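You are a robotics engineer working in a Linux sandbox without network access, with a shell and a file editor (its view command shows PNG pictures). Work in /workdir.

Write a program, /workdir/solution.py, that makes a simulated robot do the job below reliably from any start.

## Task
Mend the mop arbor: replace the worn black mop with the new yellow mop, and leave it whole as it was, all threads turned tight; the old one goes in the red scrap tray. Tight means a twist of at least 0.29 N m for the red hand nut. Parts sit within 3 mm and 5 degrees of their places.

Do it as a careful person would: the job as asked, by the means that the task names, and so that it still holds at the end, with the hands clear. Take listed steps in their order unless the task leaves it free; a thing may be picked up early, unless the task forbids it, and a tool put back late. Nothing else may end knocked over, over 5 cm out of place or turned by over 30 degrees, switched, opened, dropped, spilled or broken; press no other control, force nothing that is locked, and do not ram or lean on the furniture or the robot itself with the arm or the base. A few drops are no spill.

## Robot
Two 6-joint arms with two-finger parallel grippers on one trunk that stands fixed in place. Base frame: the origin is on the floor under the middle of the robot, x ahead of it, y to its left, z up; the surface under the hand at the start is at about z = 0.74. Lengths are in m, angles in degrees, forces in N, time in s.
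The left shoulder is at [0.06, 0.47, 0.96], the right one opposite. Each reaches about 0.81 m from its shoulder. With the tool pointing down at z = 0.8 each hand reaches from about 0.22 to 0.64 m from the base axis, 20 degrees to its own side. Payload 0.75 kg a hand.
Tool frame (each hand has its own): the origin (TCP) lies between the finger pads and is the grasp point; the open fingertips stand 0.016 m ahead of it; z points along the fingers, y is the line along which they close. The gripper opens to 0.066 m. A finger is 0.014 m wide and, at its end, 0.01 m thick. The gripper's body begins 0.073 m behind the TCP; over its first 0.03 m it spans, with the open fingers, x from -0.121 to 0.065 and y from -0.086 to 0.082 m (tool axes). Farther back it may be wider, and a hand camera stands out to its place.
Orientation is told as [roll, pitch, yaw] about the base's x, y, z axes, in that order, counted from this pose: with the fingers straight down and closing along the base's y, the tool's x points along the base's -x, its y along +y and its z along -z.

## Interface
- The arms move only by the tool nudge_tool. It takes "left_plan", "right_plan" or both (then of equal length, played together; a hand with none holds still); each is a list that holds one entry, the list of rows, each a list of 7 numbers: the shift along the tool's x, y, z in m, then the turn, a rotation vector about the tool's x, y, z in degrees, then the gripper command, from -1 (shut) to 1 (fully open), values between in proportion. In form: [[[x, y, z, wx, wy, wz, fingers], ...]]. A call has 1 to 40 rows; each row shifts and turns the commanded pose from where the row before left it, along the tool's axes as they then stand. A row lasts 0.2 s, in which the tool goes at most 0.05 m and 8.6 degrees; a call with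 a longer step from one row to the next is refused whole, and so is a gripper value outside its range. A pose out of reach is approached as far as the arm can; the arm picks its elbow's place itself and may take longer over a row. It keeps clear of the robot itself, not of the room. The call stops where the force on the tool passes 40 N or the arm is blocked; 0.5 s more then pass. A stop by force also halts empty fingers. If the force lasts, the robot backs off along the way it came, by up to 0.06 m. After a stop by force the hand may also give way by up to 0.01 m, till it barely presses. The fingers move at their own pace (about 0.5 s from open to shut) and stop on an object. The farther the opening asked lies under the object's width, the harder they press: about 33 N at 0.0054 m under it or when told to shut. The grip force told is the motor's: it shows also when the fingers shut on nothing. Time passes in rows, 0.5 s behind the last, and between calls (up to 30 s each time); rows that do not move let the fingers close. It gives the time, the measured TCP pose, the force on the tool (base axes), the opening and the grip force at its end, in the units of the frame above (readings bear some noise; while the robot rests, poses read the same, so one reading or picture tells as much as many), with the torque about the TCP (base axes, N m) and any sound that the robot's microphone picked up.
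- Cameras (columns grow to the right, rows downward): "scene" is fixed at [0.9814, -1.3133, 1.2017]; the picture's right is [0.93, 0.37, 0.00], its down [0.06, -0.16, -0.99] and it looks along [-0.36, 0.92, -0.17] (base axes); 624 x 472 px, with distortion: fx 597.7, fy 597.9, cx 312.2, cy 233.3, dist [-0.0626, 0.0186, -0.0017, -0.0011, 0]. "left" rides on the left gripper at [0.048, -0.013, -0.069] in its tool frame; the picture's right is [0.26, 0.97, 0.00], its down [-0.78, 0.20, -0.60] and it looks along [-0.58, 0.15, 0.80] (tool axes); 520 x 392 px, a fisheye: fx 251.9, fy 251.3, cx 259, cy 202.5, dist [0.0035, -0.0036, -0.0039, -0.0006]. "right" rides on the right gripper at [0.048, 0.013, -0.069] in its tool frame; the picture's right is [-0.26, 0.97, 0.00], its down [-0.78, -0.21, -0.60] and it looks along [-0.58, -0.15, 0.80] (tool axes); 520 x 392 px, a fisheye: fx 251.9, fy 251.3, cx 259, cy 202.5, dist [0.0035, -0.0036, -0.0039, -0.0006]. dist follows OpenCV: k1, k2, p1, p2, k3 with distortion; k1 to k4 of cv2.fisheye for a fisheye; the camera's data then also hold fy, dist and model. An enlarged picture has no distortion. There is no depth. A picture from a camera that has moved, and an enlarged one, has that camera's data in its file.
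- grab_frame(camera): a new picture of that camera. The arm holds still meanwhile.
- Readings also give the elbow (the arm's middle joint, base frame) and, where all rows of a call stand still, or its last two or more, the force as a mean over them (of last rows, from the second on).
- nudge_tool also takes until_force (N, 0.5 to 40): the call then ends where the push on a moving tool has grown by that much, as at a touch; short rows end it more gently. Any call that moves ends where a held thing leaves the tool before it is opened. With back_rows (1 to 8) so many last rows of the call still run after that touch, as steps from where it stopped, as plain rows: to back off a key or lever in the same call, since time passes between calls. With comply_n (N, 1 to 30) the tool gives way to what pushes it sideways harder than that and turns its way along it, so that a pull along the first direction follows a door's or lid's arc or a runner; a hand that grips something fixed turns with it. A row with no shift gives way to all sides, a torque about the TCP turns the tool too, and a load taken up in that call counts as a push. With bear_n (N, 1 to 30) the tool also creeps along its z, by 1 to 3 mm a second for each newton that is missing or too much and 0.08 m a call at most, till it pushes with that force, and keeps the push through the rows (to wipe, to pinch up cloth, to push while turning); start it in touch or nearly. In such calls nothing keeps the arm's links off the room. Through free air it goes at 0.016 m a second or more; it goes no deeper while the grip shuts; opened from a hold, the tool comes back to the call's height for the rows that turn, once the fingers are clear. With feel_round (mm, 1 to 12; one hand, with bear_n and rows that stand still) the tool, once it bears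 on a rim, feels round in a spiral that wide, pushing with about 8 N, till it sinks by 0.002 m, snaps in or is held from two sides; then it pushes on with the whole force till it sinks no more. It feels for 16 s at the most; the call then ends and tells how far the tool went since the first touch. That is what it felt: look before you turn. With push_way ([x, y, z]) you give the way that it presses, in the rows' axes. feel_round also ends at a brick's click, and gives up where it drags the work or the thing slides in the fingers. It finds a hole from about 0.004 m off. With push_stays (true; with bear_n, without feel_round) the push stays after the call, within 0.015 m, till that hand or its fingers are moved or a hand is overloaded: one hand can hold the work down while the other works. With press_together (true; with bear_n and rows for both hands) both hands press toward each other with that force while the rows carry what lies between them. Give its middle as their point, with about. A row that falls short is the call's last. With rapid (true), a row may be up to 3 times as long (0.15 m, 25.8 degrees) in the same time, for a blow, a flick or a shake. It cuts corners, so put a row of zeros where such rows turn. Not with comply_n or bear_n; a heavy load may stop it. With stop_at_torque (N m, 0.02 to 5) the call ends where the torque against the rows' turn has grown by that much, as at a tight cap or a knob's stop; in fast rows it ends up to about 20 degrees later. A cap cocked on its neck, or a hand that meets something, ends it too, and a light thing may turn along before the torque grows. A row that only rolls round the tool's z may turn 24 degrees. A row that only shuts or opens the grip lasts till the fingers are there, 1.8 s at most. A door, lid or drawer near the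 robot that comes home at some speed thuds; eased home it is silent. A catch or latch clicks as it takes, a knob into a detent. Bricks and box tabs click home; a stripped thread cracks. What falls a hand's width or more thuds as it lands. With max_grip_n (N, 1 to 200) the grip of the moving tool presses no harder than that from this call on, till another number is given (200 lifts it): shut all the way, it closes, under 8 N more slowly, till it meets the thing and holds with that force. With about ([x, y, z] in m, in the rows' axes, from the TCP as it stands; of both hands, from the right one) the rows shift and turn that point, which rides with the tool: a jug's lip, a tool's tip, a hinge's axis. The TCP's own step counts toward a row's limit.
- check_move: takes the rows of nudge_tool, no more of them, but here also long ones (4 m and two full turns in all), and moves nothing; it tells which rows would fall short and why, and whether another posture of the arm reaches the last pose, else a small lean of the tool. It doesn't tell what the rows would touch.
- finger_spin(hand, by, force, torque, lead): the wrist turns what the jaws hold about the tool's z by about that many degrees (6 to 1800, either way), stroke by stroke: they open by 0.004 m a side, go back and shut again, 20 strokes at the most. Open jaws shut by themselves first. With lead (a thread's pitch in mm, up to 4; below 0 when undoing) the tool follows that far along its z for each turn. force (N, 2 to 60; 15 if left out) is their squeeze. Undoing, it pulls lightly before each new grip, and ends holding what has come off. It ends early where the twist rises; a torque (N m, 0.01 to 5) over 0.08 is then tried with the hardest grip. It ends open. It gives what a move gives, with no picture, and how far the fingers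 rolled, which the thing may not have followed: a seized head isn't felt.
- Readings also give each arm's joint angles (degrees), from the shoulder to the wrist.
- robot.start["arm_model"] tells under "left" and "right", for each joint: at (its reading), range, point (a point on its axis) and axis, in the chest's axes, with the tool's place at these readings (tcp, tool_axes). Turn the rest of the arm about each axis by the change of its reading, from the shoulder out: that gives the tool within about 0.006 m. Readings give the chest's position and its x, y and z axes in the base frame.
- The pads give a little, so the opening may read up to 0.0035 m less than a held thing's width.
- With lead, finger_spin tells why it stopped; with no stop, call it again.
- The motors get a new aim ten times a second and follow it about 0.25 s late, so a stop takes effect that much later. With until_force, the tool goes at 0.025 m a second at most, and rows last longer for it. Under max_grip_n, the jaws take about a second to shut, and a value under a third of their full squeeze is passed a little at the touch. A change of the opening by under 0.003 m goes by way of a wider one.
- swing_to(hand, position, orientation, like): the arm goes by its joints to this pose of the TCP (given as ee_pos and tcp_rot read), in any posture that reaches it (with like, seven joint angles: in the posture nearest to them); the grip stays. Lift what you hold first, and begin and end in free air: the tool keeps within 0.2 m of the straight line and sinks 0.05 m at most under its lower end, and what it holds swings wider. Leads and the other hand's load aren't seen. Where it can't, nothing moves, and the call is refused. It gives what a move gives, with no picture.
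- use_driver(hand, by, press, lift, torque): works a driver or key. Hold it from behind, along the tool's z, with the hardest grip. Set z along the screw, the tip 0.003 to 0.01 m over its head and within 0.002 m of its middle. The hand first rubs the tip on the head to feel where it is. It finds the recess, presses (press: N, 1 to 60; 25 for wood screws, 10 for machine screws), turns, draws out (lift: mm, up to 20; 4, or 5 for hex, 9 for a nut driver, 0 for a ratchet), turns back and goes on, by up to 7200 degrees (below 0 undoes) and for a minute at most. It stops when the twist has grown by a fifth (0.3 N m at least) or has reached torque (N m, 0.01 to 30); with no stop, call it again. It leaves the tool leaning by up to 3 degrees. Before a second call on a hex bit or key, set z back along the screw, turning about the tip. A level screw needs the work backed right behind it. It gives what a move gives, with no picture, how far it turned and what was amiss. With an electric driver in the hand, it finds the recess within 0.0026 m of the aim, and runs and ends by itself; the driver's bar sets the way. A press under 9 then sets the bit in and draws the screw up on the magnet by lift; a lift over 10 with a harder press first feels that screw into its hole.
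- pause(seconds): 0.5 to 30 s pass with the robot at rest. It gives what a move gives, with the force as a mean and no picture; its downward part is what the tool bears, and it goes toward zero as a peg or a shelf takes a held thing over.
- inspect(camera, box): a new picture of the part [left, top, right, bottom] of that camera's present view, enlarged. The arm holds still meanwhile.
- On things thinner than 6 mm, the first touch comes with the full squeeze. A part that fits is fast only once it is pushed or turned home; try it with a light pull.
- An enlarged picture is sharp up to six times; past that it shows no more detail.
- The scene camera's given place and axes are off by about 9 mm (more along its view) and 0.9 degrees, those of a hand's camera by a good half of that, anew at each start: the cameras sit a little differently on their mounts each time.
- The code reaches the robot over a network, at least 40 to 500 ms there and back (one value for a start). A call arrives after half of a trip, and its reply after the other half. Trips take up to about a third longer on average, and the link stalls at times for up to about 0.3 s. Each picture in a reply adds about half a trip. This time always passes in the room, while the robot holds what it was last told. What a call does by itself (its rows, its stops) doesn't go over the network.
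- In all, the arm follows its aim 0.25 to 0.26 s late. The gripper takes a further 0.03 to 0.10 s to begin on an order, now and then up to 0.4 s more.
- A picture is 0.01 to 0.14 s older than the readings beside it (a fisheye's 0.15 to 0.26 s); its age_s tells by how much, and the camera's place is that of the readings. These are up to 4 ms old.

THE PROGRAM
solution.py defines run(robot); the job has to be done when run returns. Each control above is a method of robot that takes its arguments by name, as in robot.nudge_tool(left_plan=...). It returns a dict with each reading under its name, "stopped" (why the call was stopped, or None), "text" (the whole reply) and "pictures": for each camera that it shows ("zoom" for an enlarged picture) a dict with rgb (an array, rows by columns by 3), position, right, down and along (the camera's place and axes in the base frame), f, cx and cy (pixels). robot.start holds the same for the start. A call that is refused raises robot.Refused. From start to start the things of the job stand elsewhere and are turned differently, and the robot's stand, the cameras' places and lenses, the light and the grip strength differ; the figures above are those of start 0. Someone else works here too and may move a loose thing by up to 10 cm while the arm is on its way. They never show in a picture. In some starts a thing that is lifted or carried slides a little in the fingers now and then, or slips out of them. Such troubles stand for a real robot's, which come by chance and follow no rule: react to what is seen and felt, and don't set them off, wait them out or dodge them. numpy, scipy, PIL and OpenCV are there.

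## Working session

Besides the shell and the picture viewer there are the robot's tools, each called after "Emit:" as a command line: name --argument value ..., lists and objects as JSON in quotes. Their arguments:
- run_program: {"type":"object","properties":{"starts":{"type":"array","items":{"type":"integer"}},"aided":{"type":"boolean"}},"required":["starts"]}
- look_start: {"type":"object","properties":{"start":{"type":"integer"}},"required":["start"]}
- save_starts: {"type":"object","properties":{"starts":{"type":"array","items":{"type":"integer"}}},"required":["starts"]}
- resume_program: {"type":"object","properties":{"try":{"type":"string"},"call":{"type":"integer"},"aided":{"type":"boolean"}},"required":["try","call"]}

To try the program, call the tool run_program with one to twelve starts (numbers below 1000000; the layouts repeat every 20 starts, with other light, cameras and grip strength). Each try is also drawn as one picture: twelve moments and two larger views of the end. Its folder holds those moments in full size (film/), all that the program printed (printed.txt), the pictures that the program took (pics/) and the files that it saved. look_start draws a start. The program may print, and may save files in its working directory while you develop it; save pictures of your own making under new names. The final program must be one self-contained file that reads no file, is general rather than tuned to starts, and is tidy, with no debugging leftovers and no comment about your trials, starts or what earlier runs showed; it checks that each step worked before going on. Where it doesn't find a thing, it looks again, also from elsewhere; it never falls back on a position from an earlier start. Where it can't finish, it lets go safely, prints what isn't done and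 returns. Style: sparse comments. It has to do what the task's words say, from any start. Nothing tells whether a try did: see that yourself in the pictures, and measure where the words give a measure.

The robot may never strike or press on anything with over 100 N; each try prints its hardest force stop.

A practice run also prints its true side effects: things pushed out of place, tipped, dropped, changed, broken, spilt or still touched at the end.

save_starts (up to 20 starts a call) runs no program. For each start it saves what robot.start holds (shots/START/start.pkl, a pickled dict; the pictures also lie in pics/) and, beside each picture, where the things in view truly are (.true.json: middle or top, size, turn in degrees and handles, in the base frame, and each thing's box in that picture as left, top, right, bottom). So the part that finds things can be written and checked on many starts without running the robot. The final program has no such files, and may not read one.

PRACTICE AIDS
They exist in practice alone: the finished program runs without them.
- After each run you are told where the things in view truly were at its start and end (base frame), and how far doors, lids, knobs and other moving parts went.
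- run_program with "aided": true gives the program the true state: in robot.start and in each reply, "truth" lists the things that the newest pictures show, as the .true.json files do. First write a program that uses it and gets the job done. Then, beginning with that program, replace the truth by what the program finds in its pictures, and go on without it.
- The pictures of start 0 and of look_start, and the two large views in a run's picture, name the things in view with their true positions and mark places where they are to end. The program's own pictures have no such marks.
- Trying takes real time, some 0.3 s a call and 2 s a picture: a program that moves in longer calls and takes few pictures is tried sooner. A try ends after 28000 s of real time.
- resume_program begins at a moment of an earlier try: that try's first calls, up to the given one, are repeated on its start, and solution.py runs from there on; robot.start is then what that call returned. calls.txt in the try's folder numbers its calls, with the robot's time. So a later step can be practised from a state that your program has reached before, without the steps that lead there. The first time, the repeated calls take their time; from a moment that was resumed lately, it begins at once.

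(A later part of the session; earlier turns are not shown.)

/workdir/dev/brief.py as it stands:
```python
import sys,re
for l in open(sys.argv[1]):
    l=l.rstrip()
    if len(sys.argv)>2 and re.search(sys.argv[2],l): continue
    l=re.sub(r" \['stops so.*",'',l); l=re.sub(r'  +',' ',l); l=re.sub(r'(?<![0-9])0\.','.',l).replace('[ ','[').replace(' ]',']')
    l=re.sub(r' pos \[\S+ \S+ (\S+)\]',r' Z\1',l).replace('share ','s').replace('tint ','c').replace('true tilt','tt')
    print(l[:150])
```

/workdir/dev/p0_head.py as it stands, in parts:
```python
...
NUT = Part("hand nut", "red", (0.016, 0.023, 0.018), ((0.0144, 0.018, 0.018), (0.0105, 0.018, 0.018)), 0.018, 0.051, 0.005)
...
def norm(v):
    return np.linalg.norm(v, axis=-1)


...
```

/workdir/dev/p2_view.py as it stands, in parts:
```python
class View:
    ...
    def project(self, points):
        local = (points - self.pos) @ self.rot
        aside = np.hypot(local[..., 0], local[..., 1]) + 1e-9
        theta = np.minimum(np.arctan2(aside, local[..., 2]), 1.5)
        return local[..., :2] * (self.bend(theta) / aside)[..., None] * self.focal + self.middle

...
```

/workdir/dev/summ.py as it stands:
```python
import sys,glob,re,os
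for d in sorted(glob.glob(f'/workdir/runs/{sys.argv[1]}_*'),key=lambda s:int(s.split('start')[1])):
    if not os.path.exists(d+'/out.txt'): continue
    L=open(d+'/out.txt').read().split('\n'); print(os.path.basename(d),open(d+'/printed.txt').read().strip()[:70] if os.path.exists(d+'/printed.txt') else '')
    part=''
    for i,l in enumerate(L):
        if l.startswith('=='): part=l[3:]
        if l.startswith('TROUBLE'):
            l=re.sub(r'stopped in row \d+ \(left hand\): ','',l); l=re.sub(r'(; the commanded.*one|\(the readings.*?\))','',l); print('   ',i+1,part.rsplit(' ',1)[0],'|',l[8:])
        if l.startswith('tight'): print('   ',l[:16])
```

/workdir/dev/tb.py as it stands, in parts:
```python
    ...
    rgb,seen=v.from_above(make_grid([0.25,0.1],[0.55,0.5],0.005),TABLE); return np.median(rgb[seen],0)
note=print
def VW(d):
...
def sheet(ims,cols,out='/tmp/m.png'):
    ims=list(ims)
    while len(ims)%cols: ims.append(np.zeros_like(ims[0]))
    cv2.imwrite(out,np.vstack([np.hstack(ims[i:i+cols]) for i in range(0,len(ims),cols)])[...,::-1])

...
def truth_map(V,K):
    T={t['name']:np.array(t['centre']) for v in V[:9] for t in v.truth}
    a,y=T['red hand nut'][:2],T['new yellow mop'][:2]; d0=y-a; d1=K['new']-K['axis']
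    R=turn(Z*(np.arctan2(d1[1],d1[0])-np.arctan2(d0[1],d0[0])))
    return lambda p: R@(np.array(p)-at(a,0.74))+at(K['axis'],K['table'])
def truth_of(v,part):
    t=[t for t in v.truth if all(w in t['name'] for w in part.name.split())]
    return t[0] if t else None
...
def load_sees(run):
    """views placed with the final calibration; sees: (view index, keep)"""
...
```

Emit:
run_program --starts '[6,8,9,10,11,12,13,14]' --aided true

```text
start 6: the program ran to its end; ended at 447 s after 328 calls; force stops 0; side effects: none; picture: runs/021_start6/film.png
truly, at the start (base frame, m): brown arbor mop middle [0.347, 0.126, 0.781], turned -45.0 degrees; new yellow mop middle [0.289, 0.321, 0.751], turned 102.0 degrees; blue arbor mop middle [0.347, 0.126, 0.825], turned -45.0 degrees; white arbor mop middle [0.347, 0.126, 0.847], turned -45.0 degrees; steel clamp flange middle [0.347, 0.126, 0.864], turned -45.0 degrees; brass collar middle [0.347, 0.126, 0.876], turned -45.0 degrees; red hand nut middle [0.347, 0.126, 0.891], turned -45.0 degrees; worn black mop middle [0.347, 0.126, 0.803], turned -45.0 degrees; red scrap tray top [0.587, 0.084, 0.744], turned -45.0 degrees; leaflet middle [0.667, 0.447, 0.873], turned -45.0 degrees; red scrap tray middle [0.587, 0.084, 0.755], turned -45.0 degrees
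truly, at the end (base frame, m): brown arbor mop middle [0.347, 0.126, 0.781], turned -45.0 degrees; new yellow mop middle [0.289, 0.321, 0.751], turned 102.0 degrees; blue arbor mop middle [0.367, 0.496, 0.763], turned -166.0 degrees; white arbor mop middle [0.494, 0.271, 0.751], turned -19.0 degrees; steel clamp flange middle [0.365, 0.496, 0.746], turned -166.0 degrees; brass collar middle [0.358, 0.73, 0.746], turned -42.0 degrees; red hand nut middle [0.288, 0.645, 0.749], turned -70.0 degrees; worn black mop middle [0.347, 0.126, 0.803], turned -45.0 degrees; red scrap tray top [0.587, 0.084, 0.744], turned -45.0 degrees; leaflet middle [0.667, 0.447, 0.873], turned -45.0 degrees
Stopped: there is no room for the blue mop. Not done: take off the blue mop; put the black mop in the scrap tray; put on the yellow mop; put on the blue mop; put on the white mop; put on the clamp flange; put on the collar; put on the hand nut; tighten the nut.

start 8: the program ran to its end; ended at 829 s after 564 calls; force stops 0; side effects: none; picture: runs/021_start8/film.png
truly, at the start (base frame, m): brown arbor mop middle [0.347, 0.126, 0.781], turned -45.0 degrees; new yellow mop middle [0.304, 0.347, 0.751], turned 31.0 degrees; blue arbor mop middle [0.347, 0.126, 0.825], turned -45.0 degrees; white arbor mop middle [0.347, 0.126, 0.847], turned -45.0 degrees; steel clamp flange middle [0.347, 0.126, 0.864], turned -45.0 degrees; brass collar middle [0.347, 0.126, 0.876], turned -45.0 degrees; red hand nut middle [0.347, 0.126, 0.891], turned -45.0 degrees; worn black mop middle [0.347, 0.126, 0.803], turned -45.0 degrees; red scrap tray top [0.587, 0.084, 0.744], turned -45.0 degrees; red scrap tray middle [0.587, 0.084, 0.755], turned -45.0 degrees
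truly, at the end (base frame, m): brown arbor mop middle [0.347, 0.126, 0.781], turned -45.0 degrees; new yellow mop middle [0.346, 0.127, 0.803], turned 8.0 degrees; blue arbor mop middle [0.346, 0.126, 0.825], turned -62.0 degrees; white arbor mop middle [0.347, 0.126, 0.847], turned -75.0 degrees; steel clamp flange middle [0.346, 0.126, 0.864], turned -44.0 degrees; brass collar middle [0.346, 0.126, 0.876], turned -91.0 degrees; red hand nut middle [0.347, 0.126, 0.891], turned -95.0 degrees; worn black mop middle [0.587, 0.083, 0.755], turned -30.0 degrees; red scrap tray top [0.587, 0.084, 0.744], turned -45.0 degrees; red scrap tray middle [0.587, 0.084, 0.755], turned -45.0 degrees
The yellow mop is on, the nut is tight and the black mop is in the scrap tray.

start 9: the program ran to its end; ended at 460 s after 252 calls; force stops 0; side effects: none; picture: runs/021_start9/film.png
truly, at the start (base frame, m): brown arbor mop middle [0.347, 0.126, 0.781], turned -45.0 degrees; new yellow mop middle [0.342, 0.394, 0.751], turned 66.0 degrees; blue arbor mop middle [0.347, 0.126, 0.825], turned -45.0 degrees; white arbor mop middle [0.347, 0.126, 0.847], turned -45.0 degrees; steel clamp flange middle [0.347, 0.126, 0.864], turned -45.0 degrees; brass collar middle [0.347, 0.126, 0.876], turned -45.0 degrees; red hand nut middle [0.347, 0.126, 0.891], turned -45.0 degrees; worn black mop middle [0.347, 0.126, 0.803], turned -45.0 degrees; red scrap tray top [0.587, 0.084, 0.744], turned -45.0 degrees
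truly, at the end (base frame, m): brown arbor mop middle [0.347, 0.126, 0.781], turned -45.0 degrees; new yellow mop middle [0.342, 0.394, 0.751], turned 66.0 degrees; blue arbor mop middle [0.347, 0.126, 0.825], turned -45.0 degrees; white arbor mop middle [0.347, 0.126, 0.847], turned -45.0 degrees; steel clamp flange middle [0.347, 0.126, 0.864], turned -45.0 degrees; brass collar middle [0.347, 0.126, 0.876], turned -45.0 degrees; worn black mop middle [0.347, 0.126, 0.803], turned -45.0 degrees; red scrap tray top [0.587, 0.084, 0.744], turned -45.0 degrees
Stopped: the hand cannot get at the hand nut. Not done: take off the hand nut; take off the collar; take off the clamp flange; take off the white mop; take off the blue mop; put the black mop in the scrap tray; put on the yellow mop; put on the blue mop; put on the white mop; put on the clamp flange; put on the collar; put on the hand nut; tighten the nut.

start 10: the program ran to its end; ended at 833 s after 602 calls; force stops 0; side effects: none; picture: runs/021_start10/film.png
truly, at the start (base frame, m): brown arbor mop middle [0.347, 0.126, 0.781], turned -45.0 degrees; new yellow mop middle [0.298, 0.433, 0.751], turned -92.0 degrees; blue arbor mop middle [0.347, 0.126, 0.825], turned -45.0 degrees; white arbor mop middle [0.347, 0.126, 0.847], turned -45.0 degrees; steel clamp flange middle [0.347, 0.126, 0.864], turned -45.0 degrees; brass collar middle [0.347, 0.126, 0.876], turned -45.0 degrees; red hand nut middle [0.347, 0.126, 0.891], turned -45.0 degrees; worn black mop middle [0.347, 0.126, 0.803], turned -45.0 degrees; red scrap tray top [0.587, 0.084, 0.744], turned -45.0 degrees; red scrap tray middle [0.587, 0.084, 0.755], turned -45.0 degrees
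truly, at the end (base frame, m): brown arbor mop middle [0.347, 0.126, 0.781], turned -45.0 degrees; new yellow mop middle [0.346, 0.126, 0.803], turned -134.0 degrees; blue arbor mop middle [0.346, 0.126, 0.825], turned -146.0 degrees; white arbor mop middle [0.347, 0.126, 0.847], turned -45.0 degrees; steel clamp flange middle [0.347, 0.126, 0.864], turned -41.0 degrees; brass collar middle [0.347, 0.126, 0.876], turned -67.0 degrees; red hand nut middle [0.347, 0.126, 0.891], turned 177.0 degrees; worn black mop middle [0.589, 0.085, 0.755], turned -30.0 degrees; red scrap tray top [0.587, 0.084, 0.744], turned -45.0 degrees; red scrap tray middle [0.587, 0.084, 0.755], turned -45.0 degrees
The yellow mop is on, the nut is tight and the black mop is in the scrap tray.

start 11: the program ran to its end; ended at 950 s after 573 calls; force stops 0; side effects: none; picture: runs/021_start11/film.png
truly, at the start (base frame, m): brown arbor mop middle [0.347, 0.176, 0.781], turned -45.0 degrees; new yellow mop middle [0.281, 0.388, 0.751], turned 16.0 degrees; blue arbor mop middle [0.347, 0.176, 0.825], turned -45.0 degrees; white arbor mop middle [0.347, 0.176, 0.847], turned -45.0 degrees; steel clamp flange middle [0.347, 0.176, 0.864], turned -45.0 degrees; brass collar middle [0.347, 0.176, 0.876], turned -45.0 degrees; red hand nut middle [0.347, 0.176, 0.891], turned -45.0 degrees; worn black mop middle [0.347, 0.176, 0.803], turned -45.0 degrees; red scrap tray top [0.587, 0.134, 0.744], turned -45.0 degrees; leaflet middle [0.654, 0.504, 0.873], turned -46.0 degrees
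truly, at the end (base frame, m): brown arbor mop middle [0.347, 0.176, 0.781], turned -45.0 degrees; new yellow mop middle [0.347, 0.175, 0.803], turned -25.0 degrees; blue arbor mop middle [0.346, 0.176, 0.825], turned -121.0 degrees; white arbor mop middle [0.346, 0.176, 0.847], turned -61.0 degrees; steel clamp flange middle [0.346, 0.176, 0.864], turned -45.0 degrees; brass collar middle [0.346, 0.176, 0.876], turned -60.0 degrees; red hand nut middle [0.347, 0.176, 0.891], turned -157.0 degrees; worn black mop middle [0.584, 0.135, 0.755], turned -32.0 degrees; red scrap tray top [0.587, 0.134, 0.744], turned -45.0 degrees; red scrap tray middle [0.587, 0.134, 0.755], turned -45.0 degrees
The yellow mop is on, the nut is tight and the black mop is in the scrap tray.

start 12: the program ran to its end; ended at 436 s after 277 calls; force stops 0; side effects: none; picture: runs/021_start12/film.png
truly, at the start (base frame, m): brown arbor mop middle [0.347, 0.126, 0.781], turned -45.0 degrees; new yellow mop middle [0.31, 0.328, 0.751], turned 111.0 degrees; blue arbor mop middle [0.347, 0.126, 0.825], turned -45.0 degrees; white arbor mop middle [0.347, 0.126, 0.847], turned -45.0 degrees; steel clamp flange middle [0.347, 0.126, 0.864], turned -45.0 degrees; brass collar middle [0.347, 0.126, 0.876], turned -45.0 degrees; red hand nut middle [0.347, 0.126, 0.891], turned -45.0 degrees; worn black mop middle [0.347, 0.126, 0.803], turned -45.0 degrees; red scrap tray top [0.587, 0.084, 0.744], turned -45.0 degrees
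truly, at the end (base frame, m): brown arbor mop middle [0.347, 0.126, 0.781], turned -45.0 degrees; new yellow mop middle [0.31, 0.328, 0.751], turned 111.0 degrees; blue arbor mop middle [0.347, 0.126, 0.825], turned -45.0 degrees; white arbor mop middle [0.499, 0.266, 0.751], turned -50.0 degrees; steel clamp flange middle [0.345, 0.498, 0.746], turned -168.0 degrees; brass collar middle [0.387, 0.719, 0.746], turned -47.0 degrees; red hand nut middle [0.297, 0.709, 0.749], turned -70.0 degrees; worn black mop middle [0.347, 0.126, 0.803], turned -45.0 degrees; red scrap tray top [0.587, 0.084, 0.744], turned -45.0 degrees; red scrap tray middle [0.587, 0.084, 0.755], turned -45.0 degrees; leaflet middle [0.636, 0.448, 0.873], turned -42.0 degrees
Stopped: there is no room for the blue mop. Not done: take off the blue mop; put the black mop in the scrap tray; put on the yellow mop; put on the blue mop; put on the white mop; put on the clamp flange; put on the collar; put on the hand nut; tighten the nut.

start 13: the program ran to its end; ended at 961 s after 568 calls; force stops 0; side effects: none; picture: runs/021_start13/film.png
truly, at the start (base frame, m): brown arbor mop middle [0.347, 0.176, 0.781], turned -45.0 degrees; new yellow mop middle [0.286, 0.385, 0.751], turned 174.0 degrees; blue arbor mop middle [0.347, 0.176, 0.825], turned -45.0 degrees; white arbor mop middle [0.347, 0.176, 0.847], turned -45.0 degrees; steel clamp flange middle [0.347, 0.176, 0.864], turned -45.0 degrees; brass collar middle [0.347, 0.176, 0.876], turned -45.0 degrees; red hand nut middle [0.347, 0.176, 0.891], turned -45.0 degrees; worn black mop middle [0.347, 0.176, 0.803], turned -45.0 degrees; red scrap tray top [0.587, 0.134, 0.744], turned -45.0 degrees
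truly, at the end (base frame, m): brown arbor mop middle [0.347, 0.176, 0.781], turned -45.0 degrees; new yellow mop middle [0.347, 0.176, 0.803], turned 134.0 degrees; blue arbor mop middle [0.346, 0.177, 0.825], turned -45.0 degrees; white arbor mop middle [0.346, 0.176, 0.847], turned -60.0 degrees; steel clamp flange middle [0.346, 0.177, 0.864], turned -45.0 degrees; red hand nut middle [0.347, 0.176, 0.891], turned 157.0 degrees; worn black mop middle [0.586, 0.133, 0.755], turned -33.0 degrees; red scrap tray top [0.587, 0.134, 0.744], turned -45.0 degrees; red scrap tray middle [0.587, 0.134, 0.755], turned -45.0 degrees
The yellow mop is on, the nut is tight and the black mop is in the scrap tray.

start 14: the program ran to its end; ended at 823 s after 570 calls; force stops 0; side effects: none; picture: runs/021_start14/film.png
truly, at the start (base frame, m): brown arbor mop middle [0.347, 0.126, 0.781], turned -45.0 degrees; new yellow mop middle [0.276, 0.341, 0.751], turned -109.0 degrees; blue arbor mop middle [0.347, 0.126, 0.825], turned -45.0 degrees; white arbor mop middle [0.347, 0.126, 0.847], turned -45.0 degrees; steel clamp flange middle [0.347, 0.126, 0.864], turned -45.0 degrees; brass collar middle [0.347, 0.126, 0.876], turned -45.0 degrees; red hand nut middle [0.347, 0.126, 0.891], turned -45.0 degrees; worn black mop middle [0.347, 0.126, 0.803], turned -45.0 degrees; red scrap tray top [0.587, 0.084, 0.744], turned -45.0 degrees
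truly, at the end (base frame, m): brown arbor mop middle [0.346, 0.126, 0.781], turned -45.0 degrees; new yellow mop middle [0.346, 0.126, 0.803], turned -144.0 degrees; blue arbor mop middle [0.346, 0.127, 0.825], turned -45.0 degrees; white arbor mop middle [0.346, 0.126, 0.847], turned -45.0 degrees; steel clamp flange middle [0.346, 0.127, 0.864], turned -44.0 degrees; brass collar middle [0.347, 0.127, 0.876], turned -62.0 degrees; red hand nut middle [0.347, 0.126, 0.891], turned -91.0 degrees; worn black mop middle [0.588, 0.085, 0.755], turned -31.0 degrees; red scrap tray top [0.587, 0.084, 0.744], turned -45.0 degrees; red scrap tray middle [0.587, 0.084, 0.755], turned -45.0 degrees
The yellow mop is on, the nut is tight and the black mop is in the scrap tray.
```

```bash
cd /workdir/dev; python3 summ.py 021; python3 brief.py ../runs/021_start9/out.txt | head -70
```

```text
021_start6 Stopped: there is no room for the blue mop. Not done: take off the blu
    60 clamp flange 0 | a move was refused: row 1 steps farther than a row can; nothing moved 258.1 [0.3572 0.4865 0.9257]
    63 clamp flange 1 | a move was refused: row 1 steps farther than a row can; nothing moved 258.1 [0.3572 0.4865 0.9257]
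    116 blue mop 0 | a move was refused: row 1 steps farther than a row can; nothing moved 373.3 [0.3581 0.4865 0.9259]
    119 blue mop 1 | a move was refused: row 1 steps farther than a row can; nothing moved 373.3 [0.3581 0.4865 0.9259]
    135 blue mop 2 | there is no room for the blue mop 399.1 [0.3923 0.6239 0.9851]
    139 blue mop 3 | there is no room for the blue mop 407.4 [0.3562 0.4876 0.8326]
    143 blue mop 4 | there is no room for the blue mop 416.2 [0.3581 0.4877 0.8325]
    147 blue mop 5 | there is no room for the blue mop 424.1 [0.3582 0.4904 0.8321]
    151 blue mop 6 | there is no room for the blue mop 432.8 [0.3575 0.4892 0.8329]
    155 blue mop 7 | there is no room for the blue mop 440.8 [0.3586 0.4902 0.8313]
021_start8 The yellow mop is on, the nut is tight and the black mop is in the scr
    tight 0.71 0.13 
021_start9 Stopped: the hand cannot get at the hand nut. Not done: take off the h
    22 hand nut 0 | the held thing left the tool 151.9 [0.3333 0.3219 0.9631]
    70 hand nut 1 | the hand nut is not where it was 237.8 [0.2883 0.2582 0.7629]
    78 hand nut 2 | the hand nut is not where it was 274.9 [0.2911 0.2642 0.769 ]
    90 hand nut 3 | the fingers did not get round the hand nut 323.0 [0.2843 0.2573 0.7829]
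    99 hand nut 4 | the hand nut is not where it was 360.9 [0.2847 0.2676 0.7614]
    106 hand nut 5 | the hand nut is not where it was 393.3 [0.2864 0.2617 0.756 ]
    115 hand nut 6 | the hand nut is not where it was 434.3 [0.2745 0.2406 0.7611]
    121 hand nut 7 | the hand cannot get at the hand nut 455.0 [0.2909 0.6836 0.982 ]
021_start10 The yellow mop is on, the nut is tight and the black mop is in the scr
    tight 0.76 0.21 
021_start11 The yellow mop is on, the nut is tight and the black mop is in the scr
    156 blue mop 0 | the blue mop is not where it was 555.6 [0.3357 0.5708 0.7686]
    tight 0.71 0.15 
021_start12 Stopped: there is no room for the blue mop. Not done: take off the blu
    56 clamp flange 0 | a move was refused: row 1 steps farther than a row can; nothing moved 291.5 [0.3414 0.4993 0.9223]
    59 clamp flange 1 | a move was refused: row 1 steps farther than a row can; nothing moved 291.5 [0.3414 0.4993 0.9223]
    94 blue mop 0 | there is no room for the blue mop 372.2 [0.5    0.2703 0.817 ]
    97 blue mop 1 | there is no room for the blue mop 382.5 [0.3514 0.1297 0.8907]
    100 blue mop 2 | there is no room for the blue mop 390.6 [0.3494 0.1294 0.8883]
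    103 blue mop 3 | there is no room for the blue mop 397.7 [0.3501 0.1305 0.8881]
    106 blue mop 4 | there is no room for the blue mop 404.6 [0.3514 0.128  0.8906]
    109 blue mop 5 | there is no room for the blue mop 412.5 [0.3492 0.1303 0.8922]
    112 blue mop 6 | there is no room for the blue mop 420.4 [0.3516 0.1289 0.8884]
    115 blue mop 7 | there is no room for the blue mop 428.2 [0.3504 0.1303 0.8919]
021_start13 The yellow mop is on, the nut is tight and the black mop is in the scr
    tight 0.69 0.15 
021_start14 The yellow mop is on, the nut is tight and the black mop is in the scr
    tight 0.67 0.16 
calibrated 15 17 .2312 [. 1. -.3 -4.2 -.6 -1.6] [-3.6 -4.2 2.6] [-.0243 .4783 .1252] [.3561 .1354 .8794] [.3442 .4027 .7374]
tray (np.float32(.74902964), array([.59 , .102]), np.float64(.7853981633974483))
== hand nut 0 45.1
spot hand nut [.291 .687 .7374]
 see 12 hand nut [.3565 .1355 .8804] tilt 1.7 s.68 c1.00 moved [.4 .1 1.] err [.1 .1 1.] tt 0
 see 13 hand nut [.3563 .1359 .879] tilt 5.5 s.59 c.97 moved [-.2 .4 -1.4] err [.7 -.3 -.4] tt 0
down [2.2 -3.3 2.6] t 73.6 Z.898 z [-.3 .6] F [-2.1 1.8 -1.1] gap .066 q6 0
 see 14 hand nut [.3564 .1361 .8784] tilt 4.4 s.67 c.96 moved [.1 .2 -.7] err [.6 .1 -1.] tt 0
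down [-2.9 1.8 -2.6] t 77.7 Z.9025 z [.5 -.2] F [.5 -1.5 -1.4] gap .066 q6 0
 see 15 hand nut [.3564 .1359 .8791] tilt 3.7 s.62 c.97 moved [. -.1 .7] err [.5 . -.3] tt 0
down [-.5 -2.1 -.2] t 82.8 Z.9007 z [-.1 .5] F [-4.4 5.5 -2.1] gap .066 q6 0
gripped t 91.5 Z.9 z [.1 .] F [2.5 -1.2 -.4] gap .0497 q6 -150
gripped t 103.6 Z.9015 z [.4 .3] F [3.2 -2. -.1] gap .0508 q6 -150
gripped t 115.5 Z.9035 z [-. -.2] F [2.1 -.4 .3] gap .0509 q6 -150
gripped t 126.4 Z.9042 z [-.2 -.] F [4. -3.5 1.] gap .0501 q6 -150
pulled .4 t 131.3 Z.9069 z [-.1 .4] F [-1.8 2.8 -27.3] gap .05 q6 150
gripped t 139.5 Z.9066 z [.1 .3] F [1.6 -.8 -.3] gap .051 q6 -150
pulled 10.8 t 144.4 Z.9197 z [.2 .1] F [.7 .5 -5.9] gap .0508 q6 149
slide 11.2 of 6.0 [-.6 .6] t 145.5 Z.9309 z [.2 -.1] F [1.6 -.2 -6.2] gap .0508 q6 149
 set down (.3, -30, 0)
STOP stopped in row 9 (left hand): the held thing left the tool; the commanded pose is now the t 151.9 Z.9631 z [.8 -1.4] F [-5.5 2.3 -1.6] gap .0002 
TROUBLE stopped in row 9 (left hand): the held thing left the tool; the commanded pose is now the measured one 151.9 [.3333 .3219 .9631]
== hand nut 1 154.3
 grip axes 0 0 1.0
 see 16 hand nut [.3357 .3245 .9412] tilt 1.4 s.17 c.00 moved [3.6 1.7 1.7] err [43.7 64.9 186.8] tt 90
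 see 16 hand nut [.3046 .3504 .9444] tilt 11.1 s.37 c.00 moved [-27.6 27.6 4.9] err [14.1 89.7 189.9] tt 90
 see 17 hand nut [.3369 .4094 .7292] tilt 34.1 s.38 c.00 moved [-9.1 5.4 -8.2] err [49.9 148.4 -26.7] tt 90
 see 17 hand nut [.3 .2353 .728] tilt 24.5 s.00 c.51 moved [-6. -2.7 -9.3] err [11.8 -23.7 -27.2] tt 90
 see 17 hand nut [.2802 .2735 .7345] tilt 58.0 s.47 c.35 moved [-5.8 9.5 -2.9] err [-6. 8.6 -24.2] tt 90
 see 17 hand nut [.4604 .5375 .7345] tilt 4.7 s.31 c.00 moved [-1.6 5.5 -2.9] err [169.1 277.1 -19.9] tt 90
 see 17 hand nut [.3562 .1355 .8793] tilt .3 s.00 c.00 moved [.1 . -.1] err [64.4 -124.4 124.9] tt 90
 see 17 hand nut [.3562 .1355 .8995] tilt .4 s.00 c.00 moved [.1 . .1] err [64.3 -124.3 145.1] tt 90
 see 18 hand nut [.3546 .4024 .7397] tilt 36.6 s.40 c.00 moved [10.6 -1.6 2.3] err [57.5 143.5 -16.5] tt 90
 see 18 hand nut [.5708 .6566 .7478] tilt 66.0 s.57 c.00 moved [-19.2 14.6 10.4] err [285.1 391.4 -11.9] tt 90
 see 18 hand nut [.3023 .2556 .7308] tilt 40.8 s.42 c.13 moved [20.3 -12.4 -6.6] err [8.2 1.2 -25.8] tt 90
 see 18 hand nut [.3267 .2105 .8555] tilt 32.2 s.59 c.00 moved [-11.3 10.5 10.1] err [38.4 -52.4 99.7] tt 90
 see 18 hand nut [.3562 .1354 .8795] tilt .4 s.00 c.00 moved [.1 . .1] err [64.3 -124.4 125.1] tt 90
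 see 18 hand nut [.3562 .1354 .8994] tilt .4 s.00 c.00 moved [.1 -. .] err [64.3 -124.4 145.] tt 90
 see 19 hand nut [.3559 .4053 .7337] tilt 31.1 s.41 c.00 moved [9.9 1.3 -3.7] err [59.4 144.9 -22.] tt 90
 see 19 hand nut [.281 .2741 .7418] tilt 44.0 s.41 c.36 moved [-5. 10.1 4.4] err [-7.5 9.1 -15.1] tt 90
 see 19 hand nut [.3736 -.0445 .7436] tilt 12.0 s.48 c.00 moved [-.4 5.5 6.2] err [80.3 -303. -11.] tt 90
 see 19 hand nut [.3416 -.0402 .7385] tilt 38.1 s1.00 c.00 moved [-2.4 -.2 1.1] err [48.4 -305.4 -17.8] tt 90
 see 19 hand nut [.3671 .0833 .841] tilt 11.7 s.52 c.00 moved [3.1 -4.7 -4.4] err [73.6 -177.3 86.4] tt 90
 see 19 hand nut [.3658 .115 .8657] tilt 13.9 s.55 c.00 moved [9.7 -20.4 -13.7] err [72.2 -146. 111.] tt 90
 see 19 hand nut [.3619 .1399 .9031] tilt 39.0 s.97 c.00 moved [5.7 4.5 3.7] err [67.1 -124.7 146.7] tt 90
 see 20 hand nut [.3505 .4 .7222] tilt 27.6 s.36 c.00 moved [4.5 -4. -15.2] err [56.7 143.9 -33.2] tt 90
 see 20 hand nut [.2844 .2639 .7415] tilt 37.0 s.42 c.28 moved [.4 -2.1 4.1] err [-4.1 -.2 -14.7] tt 90
 see 20 hand nut [.299 .2364 .7412] tilt 10.1 s.23 c.32 moved [-7. -5.6 3.8] err [8.3 -22.4 -13.4] tt 90
 see 20 hand nut [.6484 .7738 .7322] tilt 34.6 s.96 c.00 moved [14.4 9.8 -5.2] err [358.4 518.7 -23.8] tt 90
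 see 20 hand nut [.3563 .1354 .8796] tilt .1 s.00 c.00 moved [.1 -. .2] err [64.4 -124.4 125.2] tt 90
 see 20 hand nut [.3564 .1354 .8994] tilt .6 s.00 c.00 moved [.2 -. .] err [64.4 -124.5 145.] tt 90
 see 21 hand nut [.3068 .2455 .7403] tilt 42.0 s.50 c.39 moved [8.8 -6.5 2.9] err [10. -10.8 -16.4] tt 90
 see 21 hand nut [.3542 .1321 .7609] tilt 3.9 s.48 c.00 moved [.2 .1 23.5] err [63. -127.9 6.5] tt 90
 see 21 hand nut [.3347 .4109 .7253] tilt 30.2 s.47 c.00 moved [-9.3 6.9 -12.1] err [47.2 152.5 -30.3] tt 90
 see 21 hand nut [.7431 .6544 .7396] tilt 27.4 s.60 c.00 moved [7.1 8.4 2.2] err [454.4 397.3 -15.8] tt 90
 see 21 hand nut [.3643 .1409 .8532] tilt 34.9 s.50 c.00 moved [8.3 8.9 7.8] err [68.8 -122.5 97.2] tt 90
 see 21 hand nut [.3564 .1348 .9064] tilt 4.3 s.44 c.00 moved [.3 -.6 27.] err [64.9 -124.5 152.] tt 90
 see 21 hand nut [.3564 .1368 .9067] tilt 4.2 s.45 c.00 moved [.3 1.4 7.3] err [64.9 -123.5 152.3] tt 90
 see 22 hand nut [.2787 .256 .7359] tilt 34.2 s.44 c.43 moved [-9.3 . -1.5] err [-8.1 -4.6 -20.1] tt 90
 see 22 hand nut [.3434 .4077 .7333] tilt 26.9 s.39 c.00 moved [-.6 7.7 -4.1] err [52.1 143.8 -22.1] tt 90
 see 22 hand nut [.7045 .6202 .7537] tilt 36.6 s.33 c.00 moved [2.5 .2 16.3] err [407.5 359. -2.5] tt 90
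 see 22 hand nut [.3558 .1354 .8793] tilt .6 s.00 c.00 moved [-.3 -. -.1] err [64.1 -124.4 124.9] tt 90
 see 22 hand nut [.3558 .1354 .8993] tilt .6 s.00 c.00 moved [-.3 -. -.1] err [64.1 -124.4 144.9] tt 90
 grip axes -77 36 .0058
 see 23 hand nut [.2768 .2543 .7413] tilt 40.8 s.37 c.34 moved [-2. -1.7 5.4] err [-9.2 -5.7 -15.3] tt 90
 see 23 hand nut [.2803 .2552 .7509] tilt 74.1 s.76 c.81 moved [1.6 -.8 15.] err [-3.6 -8. -10.1] tt 90
spot hand nut [.291 .687 .7374]
 grip axes -76 36 .0121
 see 25 hand nut [.2827 .2745 .7676] tilt 78.2 s.36 c.49 moved [2.4 19.3 16.7] err [-1.3 10.7 6.] tt 90
TROUBLE the hand nut is not where it was 237.8 [.2883 .2582 .7629]Exception ignored on flushing sys.stdout:
BrokenPipeError: [Errno 32] Broken pipe
```

View /workdir/runs/021_start9/film.png

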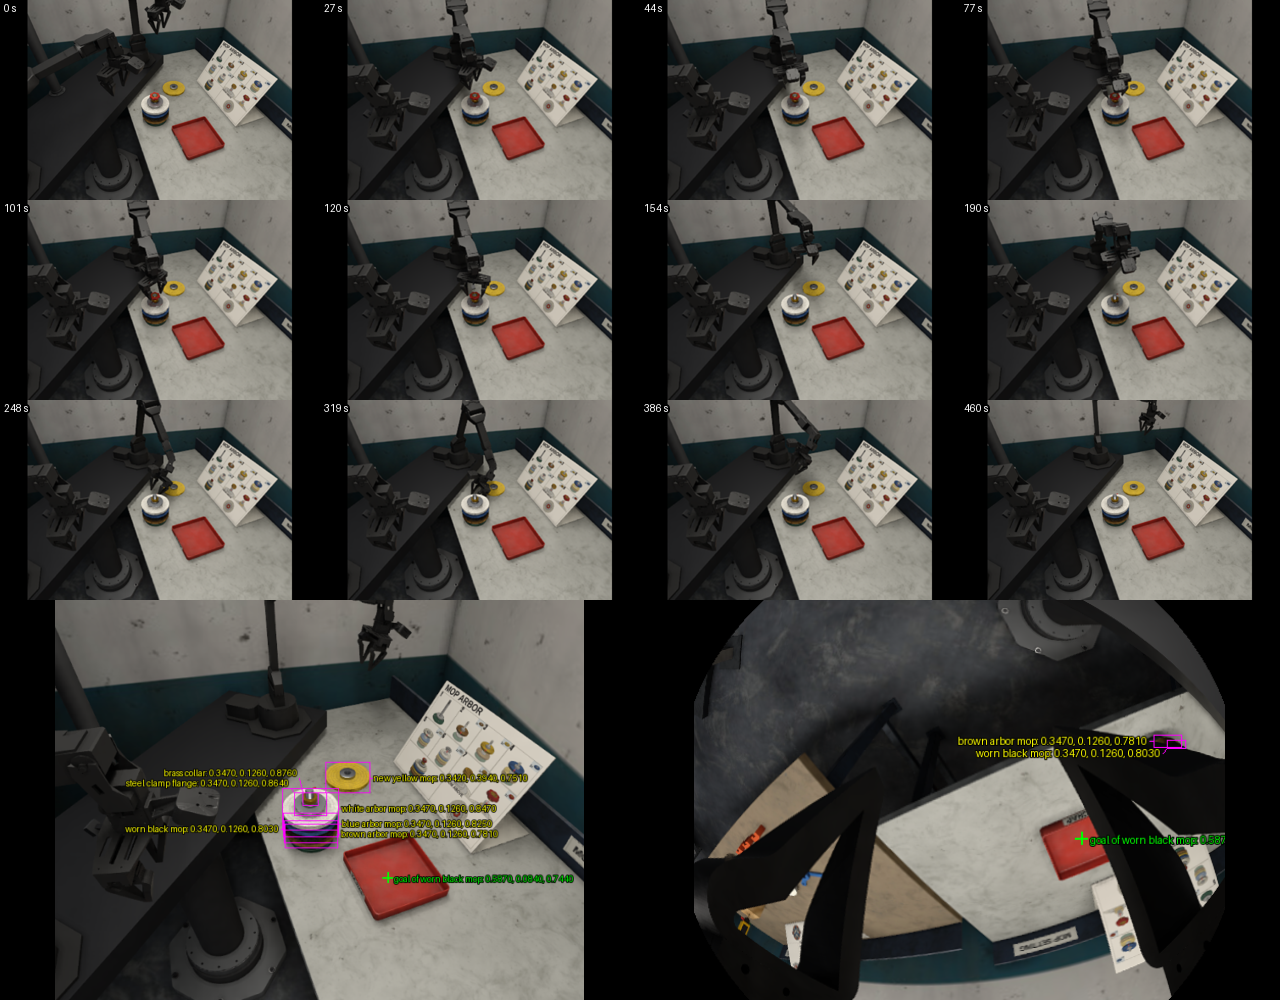

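```bash
cd /workdir/dev; python3 brief.py ../runs/021_start6/out.txt | sed -n '44,70p;100,140p'; echo; python3 brief.py ../runs/021_start12/out.txt | sed -n '42,62p;84,96p'
```

```text
 see 22 collar [.3538 .7231 .7404] tilt .7 s.92 c1.00 moved [-.2 -.4 -.7] err [3.4 -1.3 -.1] tt 0
== clamp flange 0 214.8
spot clamp flange [.39 .615 .7405]
 see 24 clamp flange [.3327 .1207 .8593] tilt 4.0 s.67 c1.00 moved [1.3 -. .8] err [1.7 -.2 .8] tt 0
 see 25 clamp flange [.3328 .1202 .8591] tilt 4.1 s.50 c1.00 moved [.1 -.4 -.1] err [1.8 -.7 .6] tt 0
down [1.2 -.1 .6] t 233.1 Z.8799 z [-.3 -.2] F [.8 -2.2 -.5] gap .0663 q6 0
gripped t 234.9 Z.8801 z [-.4 -.3] F [1.5 -3.2 .3] gap .0432 q6 0
slide 3.8 of 6.0 [.8 -.7] t 235.9 Z.884 z [2.2 -3.2] F [9.4 -11.8 -5.3] gap .0432 q6 0
slide 9.0 of 12.0 [.8 -.7] t 237.4 Z.893 z [2.3 -3.2] F [3.4 -4.6 -8.2] gap .0432 q6 0
slide 11.4 of 12.0 [.5 -.1] t 238.8 Z.9044 z [2.8 -3.1] F [4.7 -4.7 -9.1] gap .0432 q6 0
slide 11.5 of 12.0 [.3 -.4] t 240.2 Z.9159 z [2.2 -2.9] F [3.5 -2.5 -9.5] gap .0431 q6 0
slide 11.5 of 12.0 [-3.6 3.6] t 241.7 Z.9274 z [1.4 -2.5] F [-1.1 -1. -8.5] gap .0431 q6 0
 set down (np.float64(4.082953597022459), 120, 0)
 see 26 clamp flange [.3755 .4785 .9368] tilt .9 s.88 c1.00 moved [.8 .3 -.8] err [1.4 -1.6 .3] tt 1
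 held [2.7 -.2 21.7] 3.9836
placed [-31.7 -129.1 163.4] t 258.1 Z.9257 z [-7.1 1.3] F [.9 .5 1.5] gap .0431 q6 -175 ['left hand out of reach, approached as far as the arm can: ro
TROUBLE a move was refused: row 1 steps farther than a row can; nothing moved 258.1 [.3572 .4865 .9257]
== clamp flange 1 258.1
 grip axes 0 0 1.0
TROUBLE a move was refused: row 1 steps farther than a row can; nothing moved 258.1 [.3572 .4865 .9257]
== clamp flange 2 261.1
 grip axes 0 0 1.0
 see 27 clamp flange [.3552 .4918 .906] tilt 8.2 s.20 c1.00 moved [-2. 4.3 2.1] err [1.4 .6 165.4] tt 0
 see 27 clamp flange [.3339 .4796 .9074] tilt 11.0 s.25 c1.00 moved [-23.3 -7.9 3.5] err [-19.6 -11.6 166.8] tt 0
 see 28 clamp flange [.3545 .4892 .7372] tilt .2 s.72 c1.00 moved [.5 1.2 -3.3] err [.2 -1.2 -3.3] tt 0
 see 28 clamp flange [.3553 .772 .6774] tilt 5.4 s.59 c.98 moved [3.3 48. -63.1] err [1.3 281. -63.1] tt 0
 see 28 clamp flange [.2801 .6417 .7455] tilt 7.1 s.51 c.96 moved [2.1 -2.3 5.] err [-74.6 150.7 4.9] tt 0
 see 37 blue mop [.3324 .1202 .8143] tilt .3 s.72 c.99 moved [.7 -.8 -.3] err [1.1 -.5 -.2] tt 0
down [.3 -.7 .3] t 343.3 Z.8435 z [. .2] F [1. -2.7 1.7] gap .0662 q6 0
gripped t 345.5 Z.8437 z [.2 .1] F [1.3 -1.5 2.6] gap .0491 q6 0
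slide 2.6 of 6.0 [.6 .1] t 346.5 Z.8462 z [.2 -.2] F [8.3 -11.9 -6.4] gap .0491 q6 0
slide 8.1 of 12.0 [.4 .3] t 347.9 Z.8543 z [.2 -.2] F [2.3 -4.2 -9.4] gap .0491 q6 0
slide 10.8 of 12.0 [.4 .3] t 349.4 Z.8652 z [.4 -.5] F [2.2 -2.5 -9.] gap .0491 q6 0
slide 11.5 of 12.0 [.5 .2] t 350.6 Z.8767 z [.2 -.2] F [2.1 -1.3 -8.8] gap .0491 q6 0
slide 12.5 of 12.0 [.2 .2] t 352.0 Z.8892 z [.2 -.2] F [3. -4.4 -9.4] gap .0491 q6 0
slide 12.5 of 12.0 [.3 .1] t 353.4 Z.9017 z [.2 -.1] F [2.4 -3.7 -8.2] gap .0491 q6 0
slide 12.5 of 12.0 [.1 .2] t 354.8 Z.9142 z [.2 -.3] F [.4 -.8 -8.3] gap .0491 q6 0
slide 12.5 of 12.0 [-.3 -.] t 356.3 Z.9267 z [. -.4] F [1.6 -1.8 -7.5] gap .0491 q6 0
slide 10.9 of 10.2 [.6 1.7] t 357.5 Z.9376 z [.4 -.1] F [.4 .6 -7.5] gap .0491 q6 0
 set down (np.float64(1.2898597244036902), 120, 0)
 see 38 blue mop [.3766 .4762 .9294] tilt 1.6 s.81 c1.00 moved [. -.1 .1] err [.7 -1.7 .9] tt 1
 held [1.8 .1 29.3] .0404
placed [-30.5 -129.7 156.2] t 373.3 Z.9259 z [-3.4 1.4] F [.7 .2 1.4] gap .0491 q6 -175 ['left hand out of reach, approached as far as the arm can: ro
TROUBLE a move was refused: row 1 steps farther than a row can; nothing moved 373.3 [.3581 .4865 .9259]
== blue mop 1 373.3
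 grip axes 0 0 .285
TROUBLE a move was refused: row 1 steps farther than a row can; nothing moved 373.3 [.3581 .4865 .9259]
== blue mop 2 376.4
 grip axes 0 0 .285
 see 39 blue mop [.3548 .4786 .8918] tilt 6.2 s.31 c.19 moved [-3.3 -8.7 -4.8] err [-.4 -12.2 139.2] tt 0
 see 39 blue mop [.3367 .465 .8974] tilt 31.0 s.36 c.29 moved [-21.5 -22.4 .8] err [-18.2 -19.9 143.4] tt 0
 see 40 blue mop [.3574 .4897 .7527] tilt .7 s.99 c1.00 moved [-.6 -.3 12.2] err [1.2 -.8 .2] tt 0
 see 40 blue mop [.2748 .3096 .7303] tilt 2.0 s.77 c.00 moved [-1.2 -6.4 -10.2] err [-81.7 -180.5 -22.2] tt 0
 see 40 blue mop [.2805 .645 .7267] tilt 7.4 s.57 c.00 moved [.5 7. -13.8] err [-77.1 154.7 -25.9] tt 0
 see 40 blue mop [.3577 .7171 .7329] tilt 18.7 s.37 c.00 moved [5.7 1.1 -7.6] err [1.8 230.2 -20.2] tt 0
 see 40 blue mop [.3298 .1446 .8268] tilt 19.3 s.00 c.00 moved [-1.5 23.9 12.3] err [-24.5 -342.7 73.6] tt 0
 see 40 blue mop [.331 .1206 .8344] tilt .6 s.00 c.00 moved [-.3 -.1 -.1] err [-25.1 -369.9 81.9] tt 0
 see 40 blue mop [.331 .1205 .8544] tilt .6 s.00 c.00 moved [-.3 -.1 -.1] err [-25.1 -369.9 101.9] tt 0
 see 40 blue mop [.331 .1205 .8744] tilt .6 s.00 c.00 moved [-.3 -.2 -.1] err [-25.1 -369.9 121.9] tt 0
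 see 40 blue mop [.331 .1205 .8944] tilt .6 s.00 c.00 moved [-.3 -.2 -.1] err [-25.1 -370. 141.9] tt 0
 grip axes 0 10 .0224
 see 41 blue mop [.3593 .4894 .7525] tilt .2 s.88 c1.00 moved [1.9 -.3 -.2] err [3. -1. .] tt 0
TROUBLE there is no room for the blue mop 399.1 [.3923 .6239 .9851]
== blue mop 3 402.2
 grip axes 0 10 .0219
 see 43 blue mop [.3577 .4894 .7528] tilt .5 s.88 c1.00 moved [-1.6 .1 .2] err [1.5 -1. .3] tt 0
TROUBLE there is no room for the blue mop 407.4 [.3562 .4876 .8326]
== blue mop 4 412.8

 see 23 clamp flange [.3498 .13 .8548] tilt .8 s.61 c1.00 moved [.3 -.4 -.7] err [.2 -.5 -.7] tt 0
 see 24 clamp flange [.3498 .1305 .8554] tilt .3 s.67 c1.00 moved [.1 .4 .6] err [.4 . -.1] tt 0
down [1.2 -1.5 1.6] t 261.3 Z.8748 z [-.1 .1] F [-2.1 1.2 -.1] gap .0659 q6 0
gripped t 264.0 Z.875 z [-.1 .] F [-.8 -1.5 .7] gap .0432 q6 0
slide 1.6 of 6.0 [.2 .5] t 265.2 Z.8766 z [-.1 .3] F [3.2 -2.6 -6.7] gap .0432 q6 0
slide 6.9 of 8.0 [-.4 .4] t 266.6 Z.8835 z [-.2 .1] F [2.4 -2.3 -8.5] gap .0432 q6 0
slide 12.1 of 12.0 [-.2 .6] t 268.3 Z.8955 z [. -.1] F [3. -3.2 -8.3] gap .0432 q6 0
slide 11.7 of 12.0 [-.4 .6] t 269.9 Z.9072 z [-.1 .1] F [2. -2. -7.9] gap .0432 q6 0
slide 13.2 of 12.0 [-.8 1.3] t 271.5 Z.9204 z [-.2 .2] F [.5 -.3 -8.] gap .0432 q6 0
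slide 3.9 of 3.6 [.7 1.3] t 272.6 Z.9243 z [.3 -.] F [2. -2.4 -6.9] gap .0432 q6 0
 set down (1.2, 120, 0)
 see 25 clamp flange [.3593 .493 .9351] tilt 1.4 s.88 c1.00 moved [.1 . .3] err [.7 .5 -.4] tt 2
 held [.4 . 19.3] .1939
placed [-21.4 -133.9 165.5] t 291.5 Z.9223 z [-3.2 .6] F [.6 -.1 -.4] gap .0432 q6 -175 ['left hand out of reach, approached as far as the arm can: ro
TROUBLE a move was refused: row 1 steps farther than a row can; nothing moved 291.5 [.3414 .4993 .9223]
== clamp flange 1 291.5
 grip axes 0 0 1.0
TROUBLE a move was refused: row 1 steps farther than a row can; nothing moved 291.5 [.3414 .4993 .9223]
== clamp flange 2 295.9
 grip axes 0 0 1.0
 see 26 clamp flange [.3393 .4903 .9046] tilt 1.8 s.24 c1.00 moved [-1.3 -9.2 1.5] err [-3.3 -12. 167.] tt 0
slide 12.4 of 12.0 [.3 -.1] t 345.6 Z.9262 z [.1 -.1] F [1. -.8 -6.] gap .0491 q6 0
slide 6.8 of 6.6 [-.2 .9] t 346.8 Z.933 z [.1 -.1] F [.5 1.2 -6.2] gap .0491 q6 0
 set down (.3, -30, 0)
 see 32 white mop [.499 .2681 .7873] tilt .3 s.82 c.99 moved [-.1 -. -.1] err [.3 -.3 -1.3] tt 0
 held [2.6 -.1 28.3] .1751
placed [. -.2 -.7] t 361.1 Z.7651 z [.1 -.4] F [-10.1 3.7 3.8] gap .0491 q6 -30
== white mop 1 363.4
 grip axes 0 0 .014
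 see 33 white mop [.499 .2723 .7363] tilt .3 s.88 c1.00 moved [1. -.4 -.4] err [-.5 -.2 -1.2] tt 0
== blue mop 0 372.2
TROUBLE there is no room for the blue mop 372.2 [.5 .2703 .817]
== blue mop 1 377.6
 see 34 blue mop [.3496 .1307 .8115] tilt .5 s.79 c1.00 moved [.2 .2 -.1] err [.2 .3 -.1] tt 0
```

```bash
cd /workdir/dev; cat > t14.py <<'E'
from tb import *
arm,V,S,K=load_sees('021_start9'); ims=[]
M=truth_map([V[i] for i in range(9)],K)
for n in (12,13,17,18,20,21,22,23,25,26,27,28,29,30,31):
    v=V[n]; t=truth_of(v,NUT)
    if t is None: continue
    if n==17: print(t)
    p=M(t['centre']); c=v.project(p); h=int(min(200,0.05*v.focal[0]/norm(p-v.pos)))
    im=cv2.resize(cv2.getRectSubPix(v.rgb,(2*h,2*h),tuple(map(float,c))),(256,256),interpolation=cv2.INTER_CUBIC); cv2.putText(im,'%d %d'%(n,t['tilt']),(3,14),0,0.5,(255,0,255),1); ims.append(im)
sheet(ims,5)
E
OMP_NUM_THREADS=1 python3 t14.py
```

```text
{'name': 'red hand nut', 'centre': [0.286, 0.252, 0.766], 'size': [0.052, 0.051, 0.018], 'yaw': -134.0, 'tilt': 90, 'foot_top_z': [0.734, 0.798]}
```

View /tmp/m.png

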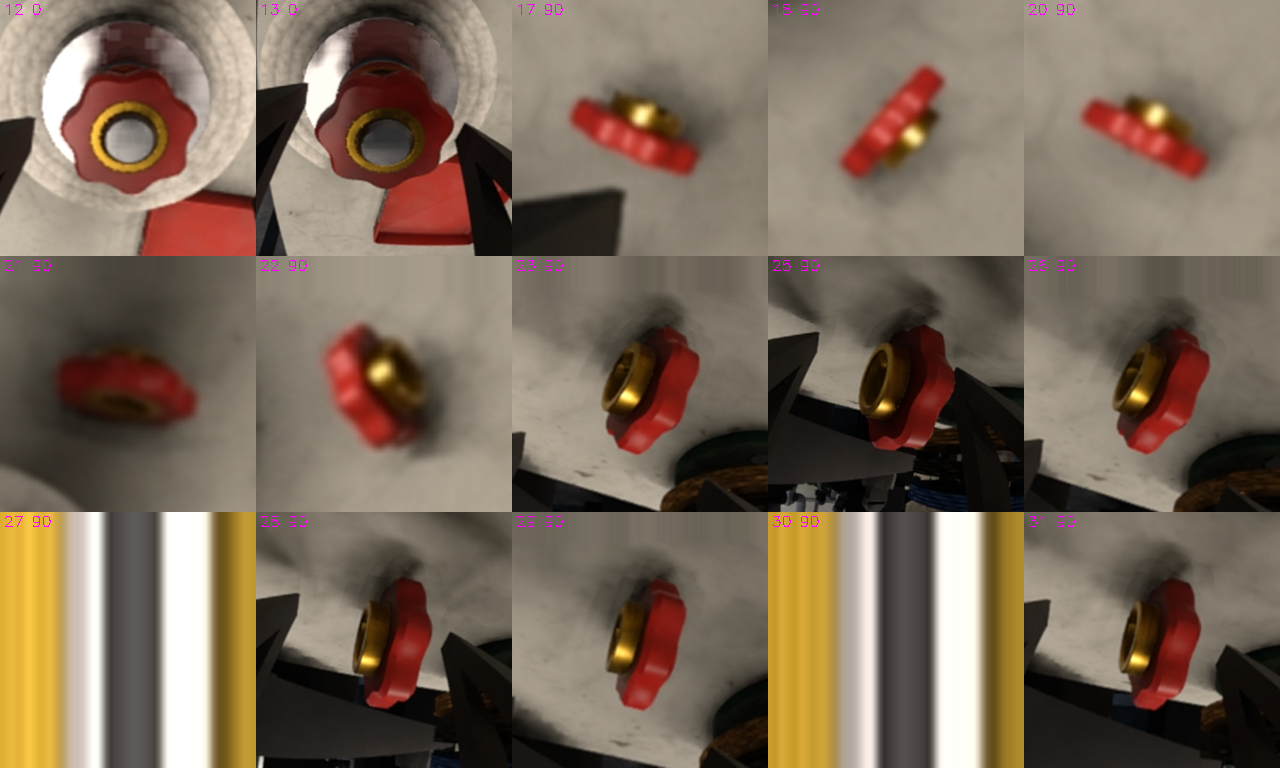

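```bash
cd /workdir/dev; cat t12.py; for s in 6 8 9 10 11 12 13 14; do grep -h '^spot' ../runs/021_start$s/out.txt | awk '{printf "%s ", $0} END {print ""}' | sed 's/spot //g; s/0\.7[0-9]*\]/]/g; s/  */ /g' | cut -c1-220; done
```

```text
from tb import *
note=lambda *a:None
import tb; tb.note=note
ims=[]
for run in sys.argv[1:]:
    arm,V,K=load_run(run); V=V[:11]
    b=Bench(V,K['table'],K['axis'],K['new']); g=b.grid
    acc=0;w=0
    for v in V:
        rgb,seen=v.from_above(g,K['table']); k=seen*((v.pos[2]-0.74)/norm(np.dstack([g,np.full(seen.shape,0.74)])-v.pos))**4
        acc=acc+rgb*k[...,None]; w=w+k
    im=(acc/np.maximum(w,1e-6)[...,None]).astype(np.uint8); im[~b.free]=im[~b.free]//2+[60,0,60]
    S=1.5; im=cv2.resize(im[::-1,::-1],None,fx=S,fy=S)
    P=lambda p:(int((g[0,-1,1]-p[1])/CELL*S),int((g[-1,0,0]-p[0])/CELL*S))
    for p in b.standing: cv2.circle(im,P(p),1,(0,0,255),-1)
    for r in (0.24,0.54): cv2.circle(im,P(arm.shoulder),int(r/CELL*S),(0,160,0),1)
    for p,x in b.spots(list(PARKED),arm).items(): cv2.circle(im,P(x),int(p.radius/CELL*S),(255,0,0),2)
    ims.append(im)
sheet(ims,3)
hand nut [0.282 0.642 ] collar [0.354 0.723 ] clamp flange [0.39 0.615 ] white mop [0.48 0.264 ] blue mop [0.39 0.615 ] 
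hand nut [0.39 0.687 ] collar [0.309 0.759 ] clamp flange [0.291 0.651 ] white mop [0.489 0.309 ] blue mop [0.336 0.525 ] 
hand nut [0.291 0.687 ] hand nut [0.291 0.687 ] hand nut [0.291 0.687 ] hand nut [0.291 0.687 ] hand nut [0.291 0.687 ] hand nut [0.291 0.687 ] hand nut [0.291 0.687 ] hand nut [0.291 0.687 ] 
hand nut [0.381 0.714 ] collar [0.291 0.723 ] clamp flange [0.426 0.426 ] white mop [0.48 0.3 ] blue mop [0.327 0.606 ] 
hand nut [0.399 0.723 ] collar [0.318 0.795 ] clamp flange [0.291 0.705 ] white mop [0.48 0.372 ] blue mop [0.336 0.57 ] 
hand nut [0.291 0.714 ] collar [0.381 0.723 ] clamp flange [0.363 0.633 ] white mop [0.498 0.273 ] 
hand nut [0.291 0.768 ] collar [0.399 0.768 ] clamp flange [0.345 0.678 ] white mop [0.462 0.354 ] blue mop [0.318 0.552 ] 
hand nut [0.372 0.687 ] collar [0.282 0.741 ] clamp flange [0.282 0.633 ] white mop [0.462 0.327 ] blue mop [0.345 0.516 ] 
```

```bash
cd /workdir/dev; sed -i "s/^note=print/note=lambda *a:None/" tb.py; OMP_NUM_THREADS=1 python3 t12.py 021_start6 021_start9 021_start12 021_start13 021_start10 021_start14
```

```text
(no output)
```

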